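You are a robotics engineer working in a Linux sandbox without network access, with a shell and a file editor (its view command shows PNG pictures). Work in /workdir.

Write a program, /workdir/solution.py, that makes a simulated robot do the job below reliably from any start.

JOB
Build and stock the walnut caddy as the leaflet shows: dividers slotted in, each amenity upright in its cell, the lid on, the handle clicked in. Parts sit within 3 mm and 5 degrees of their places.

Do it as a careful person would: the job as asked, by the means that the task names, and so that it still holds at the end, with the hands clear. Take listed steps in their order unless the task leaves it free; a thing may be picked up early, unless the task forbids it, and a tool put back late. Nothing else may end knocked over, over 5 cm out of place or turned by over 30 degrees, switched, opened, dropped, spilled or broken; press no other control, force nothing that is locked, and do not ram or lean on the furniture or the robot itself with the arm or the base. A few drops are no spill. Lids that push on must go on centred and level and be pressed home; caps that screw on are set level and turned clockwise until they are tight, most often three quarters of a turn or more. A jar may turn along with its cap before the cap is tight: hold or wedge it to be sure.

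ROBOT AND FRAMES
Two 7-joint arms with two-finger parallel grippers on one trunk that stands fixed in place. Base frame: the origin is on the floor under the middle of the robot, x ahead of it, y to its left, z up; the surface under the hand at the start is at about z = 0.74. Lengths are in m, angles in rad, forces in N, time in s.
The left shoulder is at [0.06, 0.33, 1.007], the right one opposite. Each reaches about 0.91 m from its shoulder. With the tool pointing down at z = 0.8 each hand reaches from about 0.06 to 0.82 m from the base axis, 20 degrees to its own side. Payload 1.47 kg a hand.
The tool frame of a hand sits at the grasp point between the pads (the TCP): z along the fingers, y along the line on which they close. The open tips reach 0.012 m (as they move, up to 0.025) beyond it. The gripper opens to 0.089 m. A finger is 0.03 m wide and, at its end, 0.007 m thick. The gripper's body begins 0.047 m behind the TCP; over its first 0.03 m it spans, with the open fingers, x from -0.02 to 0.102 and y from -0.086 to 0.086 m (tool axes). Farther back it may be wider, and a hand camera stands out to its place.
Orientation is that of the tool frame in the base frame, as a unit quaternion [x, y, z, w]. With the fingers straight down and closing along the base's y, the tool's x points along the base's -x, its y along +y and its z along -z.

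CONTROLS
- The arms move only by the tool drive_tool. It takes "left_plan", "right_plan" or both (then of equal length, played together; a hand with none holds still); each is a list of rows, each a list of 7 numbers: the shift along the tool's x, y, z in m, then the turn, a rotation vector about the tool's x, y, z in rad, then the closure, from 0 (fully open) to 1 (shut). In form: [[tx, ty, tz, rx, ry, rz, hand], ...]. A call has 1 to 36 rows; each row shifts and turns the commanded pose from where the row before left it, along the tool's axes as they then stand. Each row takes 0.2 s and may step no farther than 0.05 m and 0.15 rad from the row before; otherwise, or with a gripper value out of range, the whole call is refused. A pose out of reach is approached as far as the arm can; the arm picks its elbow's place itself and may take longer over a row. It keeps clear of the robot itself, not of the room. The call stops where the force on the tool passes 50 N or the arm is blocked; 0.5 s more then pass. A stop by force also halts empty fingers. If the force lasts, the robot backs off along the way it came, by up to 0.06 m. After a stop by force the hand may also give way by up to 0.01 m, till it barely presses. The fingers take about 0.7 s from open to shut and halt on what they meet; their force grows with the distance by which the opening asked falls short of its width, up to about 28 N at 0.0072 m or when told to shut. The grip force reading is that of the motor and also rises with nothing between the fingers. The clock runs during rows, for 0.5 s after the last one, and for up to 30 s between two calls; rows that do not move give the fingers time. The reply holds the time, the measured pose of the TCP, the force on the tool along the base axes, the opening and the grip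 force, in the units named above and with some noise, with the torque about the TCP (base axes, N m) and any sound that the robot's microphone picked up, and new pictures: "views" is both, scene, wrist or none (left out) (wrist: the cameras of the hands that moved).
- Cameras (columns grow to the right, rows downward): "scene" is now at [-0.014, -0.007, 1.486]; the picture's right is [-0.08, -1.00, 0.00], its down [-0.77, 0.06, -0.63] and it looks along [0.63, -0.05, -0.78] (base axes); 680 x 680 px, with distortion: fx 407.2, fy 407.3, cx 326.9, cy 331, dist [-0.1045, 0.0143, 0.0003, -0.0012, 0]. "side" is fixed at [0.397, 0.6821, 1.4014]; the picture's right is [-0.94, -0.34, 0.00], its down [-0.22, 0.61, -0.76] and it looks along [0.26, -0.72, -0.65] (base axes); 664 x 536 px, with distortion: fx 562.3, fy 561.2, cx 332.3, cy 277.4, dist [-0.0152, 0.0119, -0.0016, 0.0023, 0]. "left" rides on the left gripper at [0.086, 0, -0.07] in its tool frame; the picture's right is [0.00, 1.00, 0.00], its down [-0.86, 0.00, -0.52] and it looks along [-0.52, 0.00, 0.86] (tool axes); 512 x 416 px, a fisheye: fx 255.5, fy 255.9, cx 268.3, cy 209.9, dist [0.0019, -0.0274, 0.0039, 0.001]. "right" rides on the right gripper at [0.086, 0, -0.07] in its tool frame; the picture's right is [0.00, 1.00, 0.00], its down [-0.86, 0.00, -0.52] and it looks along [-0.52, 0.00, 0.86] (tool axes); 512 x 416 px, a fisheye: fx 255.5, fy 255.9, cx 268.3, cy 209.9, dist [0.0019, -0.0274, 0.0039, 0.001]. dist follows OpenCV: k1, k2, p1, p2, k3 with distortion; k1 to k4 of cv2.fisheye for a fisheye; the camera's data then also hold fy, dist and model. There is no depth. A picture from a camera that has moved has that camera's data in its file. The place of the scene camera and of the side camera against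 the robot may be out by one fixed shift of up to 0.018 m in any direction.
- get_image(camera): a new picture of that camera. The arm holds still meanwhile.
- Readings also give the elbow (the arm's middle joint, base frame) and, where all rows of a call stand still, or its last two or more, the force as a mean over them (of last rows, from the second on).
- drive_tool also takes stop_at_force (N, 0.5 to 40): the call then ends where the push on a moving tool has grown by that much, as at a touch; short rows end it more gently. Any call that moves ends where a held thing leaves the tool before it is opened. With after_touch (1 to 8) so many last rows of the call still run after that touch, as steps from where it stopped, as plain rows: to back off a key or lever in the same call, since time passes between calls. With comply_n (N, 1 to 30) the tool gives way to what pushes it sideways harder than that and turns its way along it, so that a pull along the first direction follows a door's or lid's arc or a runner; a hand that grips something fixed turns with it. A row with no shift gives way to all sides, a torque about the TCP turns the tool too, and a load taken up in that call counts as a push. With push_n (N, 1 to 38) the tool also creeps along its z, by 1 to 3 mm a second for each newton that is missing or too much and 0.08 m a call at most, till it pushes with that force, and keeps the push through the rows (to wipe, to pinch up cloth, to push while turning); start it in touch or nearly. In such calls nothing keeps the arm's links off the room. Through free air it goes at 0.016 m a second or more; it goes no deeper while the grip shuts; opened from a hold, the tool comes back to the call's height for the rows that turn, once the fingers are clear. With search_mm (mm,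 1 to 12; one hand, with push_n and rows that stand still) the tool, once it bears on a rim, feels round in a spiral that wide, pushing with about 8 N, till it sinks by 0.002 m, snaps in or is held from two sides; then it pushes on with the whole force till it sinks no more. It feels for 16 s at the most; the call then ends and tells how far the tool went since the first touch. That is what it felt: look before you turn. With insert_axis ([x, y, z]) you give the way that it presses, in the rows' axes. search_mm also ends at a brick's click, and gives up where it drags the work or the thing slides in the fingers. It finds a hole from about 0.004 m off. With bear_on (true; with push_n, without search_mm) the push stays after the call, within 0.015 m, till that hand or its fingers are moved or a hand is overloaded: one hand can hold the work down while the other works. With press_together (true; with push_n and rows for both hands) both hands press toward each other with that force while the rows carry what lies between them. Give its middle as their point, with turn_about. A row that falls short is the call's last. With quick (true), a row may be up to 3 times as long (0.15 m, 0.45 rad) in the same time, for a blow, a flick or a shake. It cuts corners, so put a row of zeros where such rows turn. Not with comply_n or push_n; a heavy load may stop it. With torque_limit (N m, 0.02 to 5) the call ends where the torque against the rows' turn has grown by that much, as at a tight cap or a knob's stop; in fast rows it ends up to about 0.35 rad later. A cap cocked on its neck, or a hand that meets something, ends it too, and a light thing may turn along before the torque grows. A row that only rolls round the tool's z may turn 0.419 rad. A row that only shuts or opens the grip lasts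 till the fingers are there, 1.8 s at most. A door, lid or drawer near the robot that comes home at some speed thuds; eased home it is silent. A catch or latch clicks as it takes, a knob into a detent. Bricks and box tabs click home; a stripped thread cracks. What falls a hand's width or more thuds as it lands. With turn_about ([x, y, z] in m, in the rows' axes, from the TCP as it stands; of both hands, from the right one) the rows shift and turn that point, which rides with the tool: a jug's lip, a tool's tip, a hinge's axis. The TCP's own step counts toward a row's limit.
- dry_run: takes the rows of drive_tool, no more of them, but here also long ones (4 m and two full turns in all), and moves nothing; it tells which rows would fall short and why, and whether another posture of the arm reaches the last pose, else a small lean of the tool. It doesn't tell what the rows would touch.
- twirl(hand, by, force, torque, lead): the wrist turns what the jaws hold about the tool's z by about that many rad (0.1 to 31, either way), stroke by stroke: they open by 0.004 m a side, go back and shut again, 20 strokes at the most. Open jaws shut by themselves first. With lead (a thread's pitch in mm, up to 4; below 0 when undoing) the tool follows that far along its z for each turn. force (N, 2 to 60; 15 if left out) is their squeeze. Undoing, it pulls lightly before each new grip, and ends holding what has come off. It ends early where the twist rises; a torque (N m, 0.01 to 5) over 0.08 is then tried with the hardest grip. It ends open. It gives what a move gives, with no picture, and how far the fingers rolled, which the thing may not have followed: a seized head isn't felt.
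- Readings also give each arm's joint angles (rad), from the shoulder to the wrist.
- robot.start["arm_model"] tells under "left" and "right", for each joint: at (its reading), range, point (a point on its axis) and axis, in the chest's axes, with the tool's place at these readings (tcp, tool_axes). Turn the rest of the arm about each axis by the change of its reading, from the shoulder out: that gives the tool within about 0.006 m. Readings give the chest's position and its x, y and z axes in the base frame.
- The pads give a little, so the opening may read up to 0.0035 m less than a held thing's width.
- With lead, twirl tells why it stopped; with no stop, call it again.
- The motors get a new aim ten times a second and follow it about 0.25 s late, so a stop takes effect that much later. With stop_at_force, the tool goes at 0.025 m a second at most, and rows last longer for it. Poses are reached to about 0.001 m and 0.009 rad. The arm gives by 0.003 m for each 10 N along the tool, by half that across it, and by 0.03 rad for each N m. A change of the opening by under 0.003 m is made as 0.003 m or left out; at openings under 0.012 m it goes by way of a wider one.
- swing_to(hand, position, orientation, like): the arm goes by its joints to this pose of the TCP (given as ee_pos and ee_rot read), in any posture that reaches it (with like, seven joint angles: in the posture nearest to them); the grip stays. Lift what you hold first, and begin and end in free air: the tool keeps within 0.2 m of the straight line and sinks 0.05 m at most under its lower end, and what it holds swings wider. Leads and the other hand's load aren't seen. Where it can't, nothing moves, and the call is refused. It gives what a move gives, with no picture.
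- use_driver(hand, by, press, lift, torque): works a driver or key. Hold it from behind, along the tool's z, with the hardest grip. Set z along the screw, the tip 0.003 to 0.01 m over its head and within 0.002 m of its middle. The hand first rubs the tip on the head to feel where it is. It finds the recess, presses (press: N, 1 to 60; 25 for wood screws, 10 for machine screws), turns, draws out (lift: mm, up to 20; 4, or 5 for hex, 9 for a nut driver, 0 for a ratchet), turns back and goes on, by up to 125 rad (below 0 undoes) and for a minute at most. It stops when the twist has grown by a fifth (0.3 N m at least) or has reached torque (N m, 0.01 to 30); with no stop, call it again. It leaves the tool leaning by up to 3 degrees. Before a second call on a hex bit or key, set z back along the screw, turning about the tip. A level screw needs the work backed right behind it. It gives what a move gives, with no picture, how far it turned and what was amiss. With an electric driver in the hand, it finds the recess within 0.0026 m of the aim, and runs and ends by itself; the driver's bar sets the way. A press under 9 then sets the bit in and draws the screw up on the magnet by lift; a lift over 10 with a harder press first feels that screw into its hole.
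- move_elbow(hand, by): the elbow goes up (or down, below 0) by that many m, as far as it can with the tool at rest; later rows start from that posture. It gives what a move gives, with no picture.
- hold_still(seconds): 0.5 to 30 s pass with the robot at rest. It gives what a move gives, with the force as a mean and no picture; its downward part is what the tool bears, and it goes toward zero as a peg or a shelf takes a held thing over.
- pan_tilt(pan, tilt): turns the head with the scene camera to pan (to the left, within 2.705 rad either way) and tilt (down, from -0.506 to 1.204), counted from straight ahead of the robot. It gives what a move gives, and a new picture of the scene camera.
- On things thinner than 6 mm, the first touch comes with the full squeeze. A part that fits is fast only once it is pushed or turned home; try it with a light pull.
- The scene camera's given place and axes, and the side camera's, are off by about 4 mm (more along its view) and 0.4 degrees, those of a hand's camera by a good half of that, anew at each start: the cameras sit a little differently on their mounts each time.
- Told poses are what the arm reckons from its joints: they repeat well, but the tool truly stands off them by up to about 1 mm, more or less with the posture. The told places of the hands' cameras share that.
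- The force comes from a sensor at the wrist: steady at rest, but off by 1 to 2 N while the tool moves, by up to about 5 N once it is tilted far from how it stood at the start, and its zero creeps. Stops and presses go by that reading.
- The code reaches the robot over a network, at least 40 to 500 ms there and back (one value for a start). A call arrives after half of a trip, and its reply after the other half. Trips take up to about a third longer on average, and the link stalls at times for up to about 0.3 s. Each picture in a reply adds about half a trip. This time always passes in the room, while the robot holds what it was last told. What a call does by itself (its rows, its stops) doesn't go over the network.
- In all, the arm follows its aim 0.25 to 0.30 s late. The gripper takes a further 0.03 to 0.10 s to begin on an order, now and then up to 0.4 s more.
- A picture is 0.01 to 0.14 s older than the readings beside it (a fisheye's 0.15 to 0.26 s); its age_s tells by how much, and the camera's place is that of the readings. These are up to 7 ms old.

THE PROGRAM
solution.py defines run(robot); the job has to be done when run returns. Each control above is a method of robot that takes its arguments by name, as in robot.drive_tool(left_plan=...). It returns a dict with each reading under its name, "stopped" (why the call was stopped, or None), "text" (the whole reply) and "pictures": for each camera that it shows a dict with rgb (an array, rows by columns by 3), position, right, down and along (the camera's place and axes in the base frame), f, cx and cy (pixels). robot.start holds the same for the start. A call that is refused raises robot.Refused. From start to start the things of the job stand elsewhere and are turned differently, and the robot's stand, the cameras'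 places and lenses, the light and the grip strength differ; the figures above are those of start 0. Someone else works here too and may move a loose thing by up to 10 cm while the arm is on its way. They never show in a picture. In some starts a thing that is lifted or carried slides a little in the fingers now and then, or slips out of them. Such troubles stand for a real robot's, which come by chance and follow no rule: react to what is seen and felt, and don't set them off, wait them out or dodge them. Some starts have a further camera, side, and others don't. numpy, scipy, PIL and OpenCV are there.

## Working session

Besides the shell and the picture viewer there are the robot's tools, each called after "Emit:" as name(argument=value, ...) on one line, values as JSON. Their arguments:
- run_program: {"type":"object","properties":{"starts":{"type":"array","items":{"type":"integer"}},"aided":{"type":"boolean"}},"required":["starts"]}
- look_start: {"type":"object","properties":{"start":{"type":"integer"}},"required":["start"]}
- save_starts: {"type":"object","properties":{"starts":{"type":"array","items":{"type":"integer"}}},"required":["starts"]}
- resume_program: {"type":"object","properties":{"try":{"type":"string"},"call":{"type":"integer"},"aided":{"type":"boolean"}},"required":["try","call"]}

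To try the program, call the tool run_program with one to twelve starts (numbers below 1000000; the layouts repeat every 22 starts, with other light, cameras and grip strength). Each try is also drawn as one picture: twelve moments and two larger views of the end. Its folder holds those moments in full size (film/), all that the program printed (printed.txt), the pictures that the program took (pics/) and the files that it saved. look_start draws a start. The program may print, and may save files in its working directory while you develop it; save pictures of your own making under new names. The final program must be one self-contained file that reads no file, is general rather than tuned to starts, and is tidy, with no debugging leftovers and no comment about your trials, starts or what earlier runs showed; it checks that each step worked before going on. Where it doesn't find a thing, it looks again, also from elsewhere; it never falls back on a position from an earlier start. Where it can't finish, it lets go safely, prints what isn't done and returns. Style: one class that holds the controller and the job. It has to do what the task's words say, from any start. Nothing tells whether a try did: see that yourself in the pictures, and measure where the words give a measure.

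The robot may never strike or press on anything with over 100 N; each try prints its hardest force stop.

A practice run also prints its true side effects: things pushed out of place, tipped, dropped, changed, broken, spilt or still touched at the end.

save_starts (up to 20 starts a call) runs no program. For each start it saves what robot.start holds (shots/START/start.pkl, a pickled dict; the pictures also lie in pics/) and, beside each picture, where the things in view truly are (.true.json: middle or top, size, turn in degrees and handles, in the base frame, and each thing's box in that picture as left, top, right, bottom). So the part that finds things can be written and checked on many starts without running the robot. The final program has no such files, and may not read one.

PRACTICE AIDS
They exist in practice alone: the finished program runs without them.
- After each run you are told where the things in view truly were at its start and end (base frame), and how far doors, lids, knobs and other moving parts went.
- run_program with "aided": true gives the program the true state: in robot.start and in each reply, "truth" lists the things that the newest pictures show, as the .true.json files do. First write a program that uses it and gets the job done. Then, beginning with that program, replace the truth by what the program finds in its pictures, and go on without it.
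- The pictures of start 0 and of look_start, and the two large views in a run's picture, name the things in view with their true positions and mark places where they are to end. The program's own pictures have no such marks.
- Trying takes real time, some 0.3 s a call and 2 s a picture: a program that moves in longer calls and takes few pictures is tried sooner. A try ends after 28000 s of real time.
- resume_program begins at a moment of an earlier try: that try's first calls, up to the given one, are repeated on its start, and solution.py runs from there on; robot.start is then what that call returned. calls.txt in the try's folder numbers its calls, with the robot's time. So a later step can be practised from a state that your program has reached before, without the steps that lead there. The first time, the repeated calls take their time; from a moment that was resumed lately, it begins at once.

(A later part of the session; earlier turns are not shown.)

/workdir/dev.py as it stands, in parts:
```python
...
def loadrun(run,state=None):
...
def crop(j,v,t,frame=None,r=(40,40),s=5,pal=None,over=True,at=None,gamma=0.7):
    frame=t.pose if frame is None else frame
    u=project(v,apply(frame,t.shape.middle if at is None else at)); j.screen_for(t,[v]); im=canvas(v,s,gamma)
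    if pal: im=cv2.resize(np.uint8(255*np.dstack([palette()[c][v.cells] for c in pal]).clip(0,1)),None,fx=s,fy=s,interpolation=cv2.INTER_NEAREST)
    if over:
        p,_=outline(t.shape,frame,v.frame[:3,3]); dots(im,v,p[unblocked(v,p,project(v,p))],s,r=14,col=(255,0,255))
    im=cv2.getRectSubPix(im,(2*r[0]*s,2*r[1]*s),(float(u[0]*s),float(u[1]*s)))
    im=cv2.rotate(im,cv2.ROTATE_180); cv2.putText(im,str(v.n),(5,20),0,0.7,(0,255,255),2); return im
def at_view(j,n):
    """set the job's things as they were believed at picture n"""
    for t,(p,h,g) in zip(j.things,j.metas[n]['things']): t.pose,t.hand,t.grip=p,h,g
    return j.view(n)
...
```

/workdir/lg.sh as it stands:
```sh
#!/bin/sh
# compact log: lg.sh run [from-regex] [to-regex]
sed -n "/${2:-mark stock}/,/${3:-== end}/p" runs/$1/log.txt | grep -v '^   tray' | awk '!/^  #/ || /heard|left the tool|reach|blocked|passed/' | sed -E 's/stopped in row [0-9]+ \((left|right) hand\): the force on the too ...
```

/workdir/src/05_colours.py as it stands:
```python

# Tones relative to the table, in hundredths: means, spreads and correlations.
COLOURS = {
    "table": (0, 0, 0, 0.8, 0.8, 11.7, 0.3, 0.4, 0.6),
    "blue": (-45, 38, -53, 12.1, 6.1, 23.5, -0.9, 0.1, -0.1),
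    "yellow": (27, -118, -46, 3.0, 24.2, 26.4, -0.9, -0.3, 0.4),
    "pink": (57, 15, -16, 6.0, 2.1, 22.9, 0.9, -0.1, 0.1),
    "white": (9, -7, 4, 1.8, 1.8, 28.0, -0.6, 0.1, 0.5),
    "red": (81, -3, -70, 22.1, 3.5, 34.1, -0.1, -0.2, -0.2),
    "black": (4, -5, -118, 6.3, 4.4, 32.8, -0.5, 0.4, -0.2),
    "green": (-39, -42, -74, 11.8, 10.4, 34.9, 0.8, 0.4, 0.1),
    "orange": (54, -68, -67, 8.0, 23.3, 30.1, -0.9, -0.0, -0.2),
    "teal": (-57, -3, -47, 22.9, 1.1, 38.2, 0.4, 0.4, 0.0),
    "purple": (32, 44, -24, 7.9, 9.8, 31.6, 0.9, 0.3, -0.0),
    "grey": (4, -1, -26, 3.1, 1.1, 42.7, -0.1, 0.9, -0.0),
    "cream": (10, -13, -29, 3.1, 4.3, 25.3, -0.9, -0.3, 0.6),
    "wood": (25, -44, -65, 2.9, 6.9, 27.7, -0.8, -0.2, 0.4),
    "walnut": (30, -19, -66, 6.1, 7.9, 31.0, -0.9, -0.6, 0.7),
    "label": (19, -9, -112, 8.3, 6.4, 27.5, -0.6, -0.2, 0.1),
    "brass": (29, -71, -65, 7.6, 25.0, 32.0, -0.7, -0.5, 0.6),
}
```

```bash
cd /workdir; ./lg.sh 016_start9 'mark hand cream' | head -120
```

```text
== mark hand cream call 223 t536 cpu 47
   misfit sewing kit 437.0 1.5
 plan sewing kit True r (sl0 w1.6 r30.0)>(sl0 w0.7 r24.7) c0.2 g22
   track sewing kit [0.5845 -0.3039 0.7508] tilt 0.1 yaw -2.2 1.15 moved [-0.3 -0.2 -0. ]
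   grip 0.0356 6.9 [ 0.  -0.2  0.8]
   load right shift [-0.7 -0.1  0.6] turn [ 0.3  0.6 -0.1] 0.65 0.99
   in [0. 0. 0.] [ 0.9  1.1 -0. ]
   track sewing kit [0.5579 0.1337 0.7609] tilt 0.1 yaw 0.1 0.92 moved [-0.4 -0.4 -0. ]
   misfit sewing kit 0.9 0.2
== mark sewing kit call 236 t566 cpu 48
   misfit shoe sponge 300.0 43.2
 plan shoe sponge True r (sl0 w2.5 r9.3)>(sl0 w2.3 r2.0) c0.2 g14
   track shoe sponge [0.6305 -0.2101 0.7509] tilt 0.2 yaw 47.3 1.0 moved [-0.8 -0.  -0. ]
   grip 0.0356 7.7 [ 0.  -0.1  0.3]
   load right shift [-0.6  0.2  0.5] turn [-0.5  1.   0.2] 0.58 0.81
   in [0. 0. 0.] [-0.1  1.1 -0.9]
   track shoe sponge [0.5569 0.0822 0.7615] tilt 0.5 yaw -91.4 0.64 moved [-0.6  0.7  0. ]
   find shoe sponge 2 [0.4674 0.0834 0.7576] tilt 89.8 yaw -80.2 0.56
   find shoe sponge 10 [0.4872 -0.0168 0.7775] tilt 89.2 yaw -49.3 0.34
   find shoe sponge 2 None 0
   find shoe sponge 10 [0.4820 0.0808 0.7798] tilt 89.6 yaw 146.2 0.39
   find shoe sponge 2 [0.4620 0.0646 0.7568] tilt 89.7 yaw 94.4 0.48
   find shoe sponge 10 [0.5513 -0.0222 0.7614] tilt 0.0 yaw 0.2 0.37
== mark shoe sponge call 329 t754 cpu 65
NOT DONE shoe sponge
   misfit cotton buds 230.2 3.5
 plan cotton buds True r (sl0 w1.8 r30.0)>(sl0 w0.6 r24.6) c0.3 g22
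   track cotton buds [0.5688 -0.2010 0.7509] tilt 0.1 yaw 92.9 1.15 moved [-0.3  0.3 -0. ]
   grip 0.0356 8.3 [-0.2  0.   0.2]
   load right shift [-0.6  0.2 -0.1] turn [-0.1  0.2  0. ] 0.62 1.03
   in [0. 0. 0.] [ 0.   0.6 -0.7]
   track cotton buds [0.5571 0.0293 0.7613] tilt 0.1 yaw -0.2 0.9 moved [-0.7  0.   0. ]
   misfit cotton buds 0.8 0.2
== mark cotton buds call 342 t785 cpu 66
   misfit shaving foam 141.5 7.8
 plan shaving foam True r (sl0 w1.8 r30.0)>(sl0 w2.1 r1.7) c0.2 g22
   track shaving foam [0.6497 -0.1290 0.7511] tilt 0.1 yaw 98.1 1.2 moved [-0.5  0.7 -0. ]
   grip 0.0356 7.3 [0.  0.1 0. ]
   load right shift [-0.8  0.   0.6] turn [-0.2 -0.1  0. ] 0.67 0.98
   in [0. 0. 0.] [ 0.4  0.4 -0.8]
   track shaving foam [0.5575 -0.0223 0.7617] tilt 0.0 yaw -90.0 1.0 moved [-0.3  0.7 -0. ]
   misfit shaving foam 0.9 0.2
== mark shaving foam call 355 t813 cpu 66
   misfit cream jar 277.7 0.5
 plan cream jar True r (sl0 w0.9 r17.9)>(sl0 w0.9 r5.5) c0.1 g22
   track cream jar [0.4221 -0.2865 0.7390] tilt 0.1 yaw 0.0 1.05 moved [0.3 0.3 0. ]
   grip 0.0376 27.6 [0.  0.1 0. ]
   load right shift [ 0.1  0.1 -0.6] turn [-0.1 -1.1 -0. ] 0.5 0.85
   in [0. 0. 0.] [ 0.2  0.6 -0.7]
   track cream jar [0.5053 -0.0229 0.7617] tilt 0.3 yaw -15.2 0.96 moved [-0.5  0.1 -0. ]
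   misfit cream jar 0.5 1.4
== mark cream jar call 368 t838 cpu 67
   misfit face scrub 356.8 1.3
 plan face scrub True l (sl0 w0.7 r30.0)>(sl1 w0.7 r7.7) c0.1 g22
   track face scrub [0.4631 -0.2209 0.7519] tilt 0.1 yaw -0.0 1.01 moved [-1.   0.6 -0. ]
   grip 0.038 27.6 [0.2 1.6 0.2]
   load left shift [-0.5  0.3  0.3] turn [-0.1 -0.5 -0. ] 0.54 0.85
   in [0. 0. 0.] [-0.1 -0.  -0.1]
   track face scrub [0.5060 0.1338 0.7617] tilt 0.1 yaw 15.1 1.05 moved [ 0.5  0.3 -0. ]
   misfit face scrub 0.4 4.0
 plan face scrub True l (sl0 w0.7 r7.9)>(sl4 w0.7 r7.6) c0.1 g22
   track face scrub [0.5056 0.1334 0.7617] tilt 0.1 yaw 15.1 1.07 moved [-0.4 -0.4  0. ]
   grip 0.038 27.5 [0.2 1.4 0.2]
   load left shift [-0.4  0.   0.1] turn [ 0.2 -0.7  0. ] 0.55 0.86
   in [0. 0. 0.] [0.4 0.1 1. ]
   track face scrub [0.5078 0.1363 0.7608] tilt 0.1 yaw 15.1 1.04 moved [ 0.8 -0.   0. ]
   misfit face scrub 1.3 12.0
 plan face scrub True r (sl0 w0.8 r7.6)>(sl12 w0.9 r6.7) c0.3 g22
   track face scrub [0.5087 0.1356 0.7608] tilt 0.1 yaw 15.1 1.01 moved [ 1.  -0.7 -0. ]
   grip 0.0376 27.9 [-0.3  0.2  0.3]
   load right shift [ 1.1  0.1 -0.5] turn [ 0.  -0.7  0. ] 0.62 0.88
   in [0. 0. 0.] [ 0.3  1.9 31.7]
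   load left shift [ 0.9 -0.  -0.4] turn [-0.   0.4 -0. ] 0.65 0.88
  #415 t934 drive r [0.5186, 0.2181, 0.8731]  F [0.0, -0.2, -0.7] gap 0.0376 28.0  right hand out of reach, approached as far as the arm can: row 5 (r
   in [0. 0. 0.] [ -6.9 -11.   54.6]
  #417 t937 drive r [0.5184, 0.2193, 0.8725]  F [-0.5, -0.3, -0.4] gap 0.0376 27.4  right hand out of reach, approached as far as the arm can: row 1 (
  #419 t940 drive r [0.5185, 0.2179, 0.8836]  F [-0.1, -0.1, -0.1] gap 0.0432 0.0  right hand out of reach, approached as far as the arm can: row 2 (r
   find face scrub 2 [0.5168 0.2369 0.7696] tilt 88.5 yaw 93.9 1.22
   misfit face scrub 111.6 88.8
 plan face scrub False l (sl54 w1.3 r4.3)>(sl35 w1.3 r17.3) c2.8 g22
   track face scrub [0.5161 0.2371 0.7691] tilt 87.2 yaw 92.5 1.04 moved [-0.7  0.1 -0.5]
   grip 0.038 27.6 [-0.3  1.3  0.4]
   load left shift [ 0.2  0.1 -0.3] turn [ 0.3  0.8 -0.2] 0.59 1.04
   in [0. 0. 0.] [0.2 0.4 1.1]
   track face scrub [0.3201 0.0001 0.7394] tilt 0.3 yaw -0.1 1.17 moved [-0.1 -0.3 -0. ]
   misfit face scrub 241.7 20.6
 plan face scrub True r (sl0 w0.9 r30.0)>(sl21 w0.8 r4.7) c0.5 g22
   track face scrub [0.3195 -0.0003 0.7394] tilt 0.3 yaw -0.1 0.99 moved [-0.5 -0.4  0. ]
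   grip 0.038 27.6 [-0.5  0.2  0.3]
   load right shift [ 0.  -0.1  1.1] turn [ 0.1  1.4 -0. ] 0.52 0.75
   in [0. 0. 0.] [-2.8 13.3 -3.8]
   track face scrub [0.5145 0.2179 0.7579] tilt 0.0 yaw 1.9 0.92 moved [-3.1 -0.  -0. ]
   misfit face scrub 69.1 20.6
 plan face scrub True l (sl0 w0.8 r5.4)>(sl21 w0.6 r4.7) c0.5 g22
   track face scrub [0.5138 0.2171 0.7579] tilt 0.0 yaw 1.9 0.96 moved [-0.7 -0.8 -0. ]
   grip 0.0376 27.9 [-0.2  1.4 -0.4]
   load left shift [ 0.3 -0.   0.2] turn [ 0.1 -0.6  0. ] 0.42 0.77
   in [0. 0. 0.] [-1.6 13.7  0.3]
   track face scrub [0.5187 0.2186 0.7579] tilt 0.1 yaw 16.8 0.96 moved [-0.1  0.3 -0. ]
   misfit face scrub 70.1 20.6
 plan face scrub True l (sl0 w0.8 r5.1)>(sl21 w0.6 r4.7) c0.5 g22
   track face scrub [0.5196 0.2181 0.7579] tilt 0.1 yaw 16.8 0.97 moved [ 0.8 -0.4 -0. ]
   grip 0.038 28.0 [-0.2  1.4 -0.5]
   load left shift [ 0.9 -0.  -0.3] turn [ 0.1 -0.6  0. ] 0.45 0.79
   in [0. 0. 0.] [-1.4 12.2  0.1]
   track face scrub [0.5180 0.2167 0.7579] tilt 0.1 yaw 16.7 0.97 moved [-0.9 -0.1 -0. ]
   misfit face scrub 68.3 20.6
 plan face scrub True l (sl0 w0.8 r5.1)>(sl21 w0.6 r4.7) c0.5 g22
   track face scrub [0.5183 0.2159 0.7579] tilt 0.1 yaw 16.7 0.93 moved [ 0.3 -0.8 -0. ]
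   grip 0.0376 28.3 [-0.6  1.4 -0.7]
   load left shift [-3.5 -0.5  5.9] turn [0.1 1.  0. ] 0.5 0.83
   in [0. 0. 0.] [-2.  13.2  0.1]
   track face scrub [0.5186 0.2177 0.7579] tilt 0.2 yaw 16.4 0.97 moved [ 0.2 -0.1 -0. ]
== mark face scrub call 497 t1102 cpu 73
NOT DONE face scrub
   misfit body butter 206.1 20.6
 plan body butter True l (sl0 w0.9 r30.0)>(sl21 w0.9 r4.7) c0.5 g22
   track body butter [0.4044 -0.0916 0.7391] tilt 0.2 yaw -0.0 1.02 moved [ 1.   0.2 -0. ]
   grip 0.038 28.0 [-0.2  1.4 -0.1]
   load left shift [ 0.1  0.1 -0. ] turn [ 0.   1.6 -0. ] 0.51 0.78
```

```bash
cd /workdir; for s in 11 5 7; do echo "== $s"; W=130 ./lg.sh 016_start$s 'find shoe sponge 22' 'mark shaving foam' | grep -E "find|plan.*False|NOT|track.* 0\.[0-7][0-9]? moved|mark (mouth|hair|bath|hand|sew|shoe|cot)" | head -40; done; cat samples.py train.py mkcol.sh
```

```text
== 11
   find shoe sponge 22 [0.6423 -0.2913 0.7531] tilt 0.1 yaw -14.6 0.84
   find foot soak 22 [0.5696 -0.2281 0.7522] tilt 0.1 yaw 0.0 1.04
   find cream jar 22 [0.4992 -0.3343 0.7532] tilt 0.0 yaw -0.0 1.02
== mark mouth rinse call 175 t414 cpu 50
== mark hair balm call 190 t446 cpu 51
== mark bath foam call 205 t477 cpu 51
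== mark hand cream call 218 t502 cpu 52
== mark sewing kit call 231 t529 cpu 52
   track shoe sponge [0.5557 -0.0184 0.7636] tilt 0.2 yaw -91.3 0.67 moved [-0.9  0.3  0. ]
   find shoe sponge 2 None 0
   find shoe sponge 10 [0.5060 0.0173 0.7823] tilt 89.0 yaw -51.7 0.25
   find shoe sponge 2 [0.9095 -0.6499 0.7414] tilt 0.0 yaw 53.9 0.2
   find shoe sponge 10 [0.5573 -0.0188 0.7633] tilt 0.1 yaw -0.3 0.7
   find shoe sponge 2 None 0
   find shoe sponge 10 None 0
== mark shoe sponge call 325 t709 cpu 69
NOT DONE shoe sponge
== mark cotton buds call 338 t740 cpu 69
== 5
   find shoe sponge 22 [0.6473 -0.2152 0.7505] tilt 0.0 yaw 53.2 0.97
   find foot soak 22 [0.5694 -0.1292 0.7508] tilt 0.1 yaw -0.0 1.07
   find cream jar 22 [0.4752 -0.1117 0.7509] tilt 0.0 yaw 0.0 1.17
   find mouth rinse 2 [0.7673 -0.2610 0.7502] tilt 0.2 yaw -0.0 1.14
== mark mouth rinse call 193 t468 cpu 46
== mark hair balm call 208 t498 cpu 46
== mark bath foam call 209 t501 cpu 49
NOT DONE bath foam
== mark hand cream call 222 t529 cpu 50
== mark sewing kit call 235 t557 cpu 51
   track shoe sponge [0.5592 0.0830 0.7613] tilt 0.1 yaw -90.0 0.75 moved [-0.7  1.3  0. ]
   track shoe sponge [0.5579 0.0814 0.7620] tilt 0.1 yaw 87.7 0.69 moved [ 0.7 -0.   0. ]
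   find shoe sponge 2 None 0
   find shoe sponge 10 [0.5114 0.0837 0.7605] tilt 0.0 yaw -0.2 0.34
   find shoe sponge 2 [0.4672 0.0611 0.7568] tilt 90.0 yaw 8.0 0.34
   find shoe sponge 10 [0.5533 -0.0409 0.7830] tilt 89.8 yaw -9.9 0.37
   find shoe sponge 2 [0.4549 -0.0274 0.7566] tilt 89.7 yaw 8.5 0.33
   find shoe sponge 10 [0.5140 0.0323 0.7776] tilt 88.7 yaw -177.7 0.35
== mark shoe sponge call 342 t764 cpu 67
NOT DONE shoe sponge
   find cotton buds 2 [0.4806 -0.1732 0.7506] tilt 0.1 yaw -1.4 1.23
== mark cotton buds call 366 t814 cpu 69
== 7
   find shoe sponge 22 [0.6725 -0.1608 0.7517] tilt 0.0 yaw 23.8 1.0
   find foot soak 22 [0.5692 -0.0802 0.7507] tilt 0.1 yaw -0.0 1.14
   find cream jar 22 [0.4069 -0.2680 0.7403] tilt 0.0 yaw 0.0 0.95
== mark mouth rinse call 164 t394 cpu 52
NOT DONE mouth rinse
== mark hair balm call 178 t426 cpu 53
   track bath foam [0.6104 0.0793 0.7617] tilt 0.1 yaw -0.1 0.77 moved [-0.1 -0.4 -0. ]
== mark bath foam call 191 t452 cpu 54
   find hand cream 2 [0.7312 -0.1505 0.7515] tilt 0.1 yaw 0.0 0.93
   track hand cream [0.6091 0.0274 0.7618] tilt 0.2 yaw -15.0 0.69 moved [-0.9 -1.1 -0. ]
   find hand cream 2 [0.8785 -0.1614 0.7563] tilt 89.8 yaw 172.6 0.81
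== mark hand cream call 214 t499 cpu 59
NOT DONE hand cream
== mark sewing kit call 229 t536 cpu 60
   track shoe sponge [0.5577 0.1316 0.7620] tilt 0.1 yaw -91.6 0.7 moved [-0.5  0.7  0. ]
   find shoe sponge 2 [0.4717 0.1266 0.7578] tilt 89.9 yaw -153.6 0.36
   find shoe sponge 10 [0.5588 0.1310 0.7619] tilt 0.1 yaw 89.8 0.75
   find shoe sponge 2 [0.4666 0.1437 0.7570] tilt 89.8 yaw 19.7 0.45
   find shoe sponge 10 None 0
   find shoe sponge 2 None 0
   find shoe sponge 10 [0.5591 0.1308 0.7619] tilt 0.1 yaw 90.2 0.7
== mark shoe sponge call 321 t714 cpu 78
NOT DONE shoe sponge
== mark cotton buds call 334 t744 cpu 79
from dev import *
from tr import truth
def collect(v,table,things,S,shrink=2.5*MM):
    rays,shown,shape=pixel_rays(v.lens,*v.image.shape[:2]); screen(v,[]); eye=v.frame[:3,3]; rays=rays@v.frame[:3,:3].T
    sol=[];lab=[];own=[]
    for k,(col,sh,F) in enumerate(things):
        for s in placed(sh.solids,F): sol.append(s); lab.append(col if s.colour=='own' else s.colour); own.append(k)
    lab=np.array(lab+['none']);own=np.array(own+[-1])
    d0,w0=cast(eye,rays,sol); d1,w1=cast(eye,rays,sol,3*MM); d2,w2=cast(eye,rays,sol,-1.2*MM)
    ok=(v.depth.ravel()>0.2)&(lab[w0]==lab[w1])&(lab[w0]==lab[w2])
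    t=balanced(v,table); px=lattice(np.arange(1.0,v.image.shape[0]+1,3),np.arange(1.0,v.image.shape[1]+1,3))[:,::-1]
    val=lookup(t,px); L=lab[w0].astype(object)
    g=eye+rays*((0.74-eye[2])/rays[:,2])[:,None]
    L[(w1<0)&(rays[:,2]<0)&(g[:,0]>0.2)&(g[:,0]<0.76)&(np.abs(g[:,1])<0.62)&(np.random.rand(len(g))<0.1)]='table'
    for c in set(L[ok]): S.setdefault(c,[]).append(val[ok&(L==c)])
if __name__=='__main__':
  S={}
  for i in range(24):
    T=truth(i); ld=min([t for t in T if t['name']=='long divider'],key=lambda t:t['centre'][0])['centre']; tray=pose([ld[0]-0.122,ld[1]+0.02,0.752])
    things=[(NAMES[t['name']][1],SH[NAMES[t['name']][0]],true_pose(t)) for t in T]+[('walnut',SH['tray'],tray),('brass',SH['handle'],pose(tray[:3,3]+[0.197,0.18,0.008],turn(Z*np.pi/2)))]
    for cam in ('left','right'):
        v=loadview(f'shots/{i}/pics/000_{cam}'); table=table_tone([v],0.74)
        _,s,m=fit_edges([v],SH['tray'],tray,[1e-6]*6,reaches=(5,4,3,2),mount=np.zeros(6))
        collect(v,table,things,S)
  P='runs/007_start0/pics/'
  T=truth(0); things=[(NAMES[t['name']][1],SH[NAMES[t['name']][0]],true_pose(t)) for t in T]
  things+=[('cream',SH['jar'],pose([0.5135,-0.1808,0.752])),('wood',SH['lid'],pose([0.395,0.274,0.74])),('brass',SH['handle'],pose([0.755,0.235,0.76],turn(Z*np.pi/2))),('walnut',SH['tray'],pose([0.558,0.055,0.752]))]
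  for cam,ns,m in (('right',('005','006','007','019','021'),np.load('v/mr.npy')),('left',('026','028','029','030','032','033','035','036','037','039','040','042','043','044'),np.load('v/ml.npy'))):
    V=[loadview(P+n+'_'+cam,err=m) for n in ns]; table=table_tone(V,0.74)
    for v in V: collect(v,table,things,S)
  S={k:np.vstack(v) for k,v in S.items() if k!='none'}; pickle.dump(S,open('v/S0.pkl','wb'))
import pickle,numpy as np,cv2,sys,glob
S={}
for f in sorted(glob.glob('v/S*.pkl')):
    for k,v in pickle.load(open(f,'rb')).items(): S.setdefault(k,[]).append(v)
S={k:np.vstack(v) for k,v in S.items()}
im=np.zeros((700,1500,3),np.uint8)+30
COL=dict(table=(90,110,110),blue=(0,80,255),yellow=(255,255,0),pink=(255,130,200),white=(255,255,255),red=(255,0,0),black=(120,120,0),green=(0,200,0),orange=(255,140,0),teal=(0,200,200),purple=(160,60,255),grey=(170,170,200),cream=(255,230,160),wood=(200,160,90),walnut=(130,70,30),label=(150,40,90),brass=(160,200,40))
out=[]
for k in COL:
    x=S[k]; mu=np.median(x,0); C=np.cov(x.T)
    for _ in range(30):
        d=np.einsum('ni,ij,nj->n',x-mu,np.linalg.inv(C),x-mu); w=(4+3)/(4+d)
        mu=(w[:,None]*x).sum(0)/w.sum(); C=((x-mu).T*w)@(x-mu)/len(x)
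    sd=np.sqrt(np.diag(C)); r=C/np.outer(sd,sd)
    out.append('    "%s": (%s),'%(k,', '.join(['%d'%round(100*a) for a in mu]+['%.1f'%(100*a) for a in sd]+['%.1f'%a for a in (r[0,1],r[0,2],r[1,2])]))); print(out[-1],len(x))
    for p in x[np.random.permutation(len(x))[:1200]]:
        cv2.circle(im,(int(330+p[0]*300),int(230-p[1]*300)),1,COL[k],-1)
        if abs(p[0]-0.1)<0.3 and abs(p[1])<0.3: cv2.circle(im,(int(950+(p[0]-p[1])*900),int(150-p[2]*230)),1,COL[k],-1)
cv2.imwrite('v/a.png',im[...,::-1]); open('v/colours.txt','w').write('\n'.join(out)+'\n')
(printf '\n# Tones relative to the table, in hundredths: means, spreads and correlations.\nCOLOURS = {\n'; cat v/colours.txt; echo '}') > src/05_colours.py
```

```bash
cd /workdir; cat > t.py <<'EOF'
from dev import *
ims=[]
def after(j,t,k=0):
    i=j.things.index(t); ns=list(j.metas)
    return [b for a,b in zip(ns,ns[1:]) if j.metas[a]['things'][i][1] and not j.metas[b]['things'][i][1]][k]
for run,k in (('016_start9',5),('016_start11',5),('016_start7',3),('016_start7',2)):
    j=loadrun(run); t=j.amenities[k]; n=after(j,t); v=at_view(j,n); print(run,n)
    ims.append(np.vstack([crop(j,v,t,r=(50,55),s=3),crop(j,v,t,r=(50,55),s=3,pal=(t.colour,'walnut','label'),over=False)]))
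cv2.imwrite('v/a.png',np.hstack(ims)[...,::-1])
EOF
python t.py
```

```text
016_start9 249
016_start11 244
016_start7 208
016_start7 191
```

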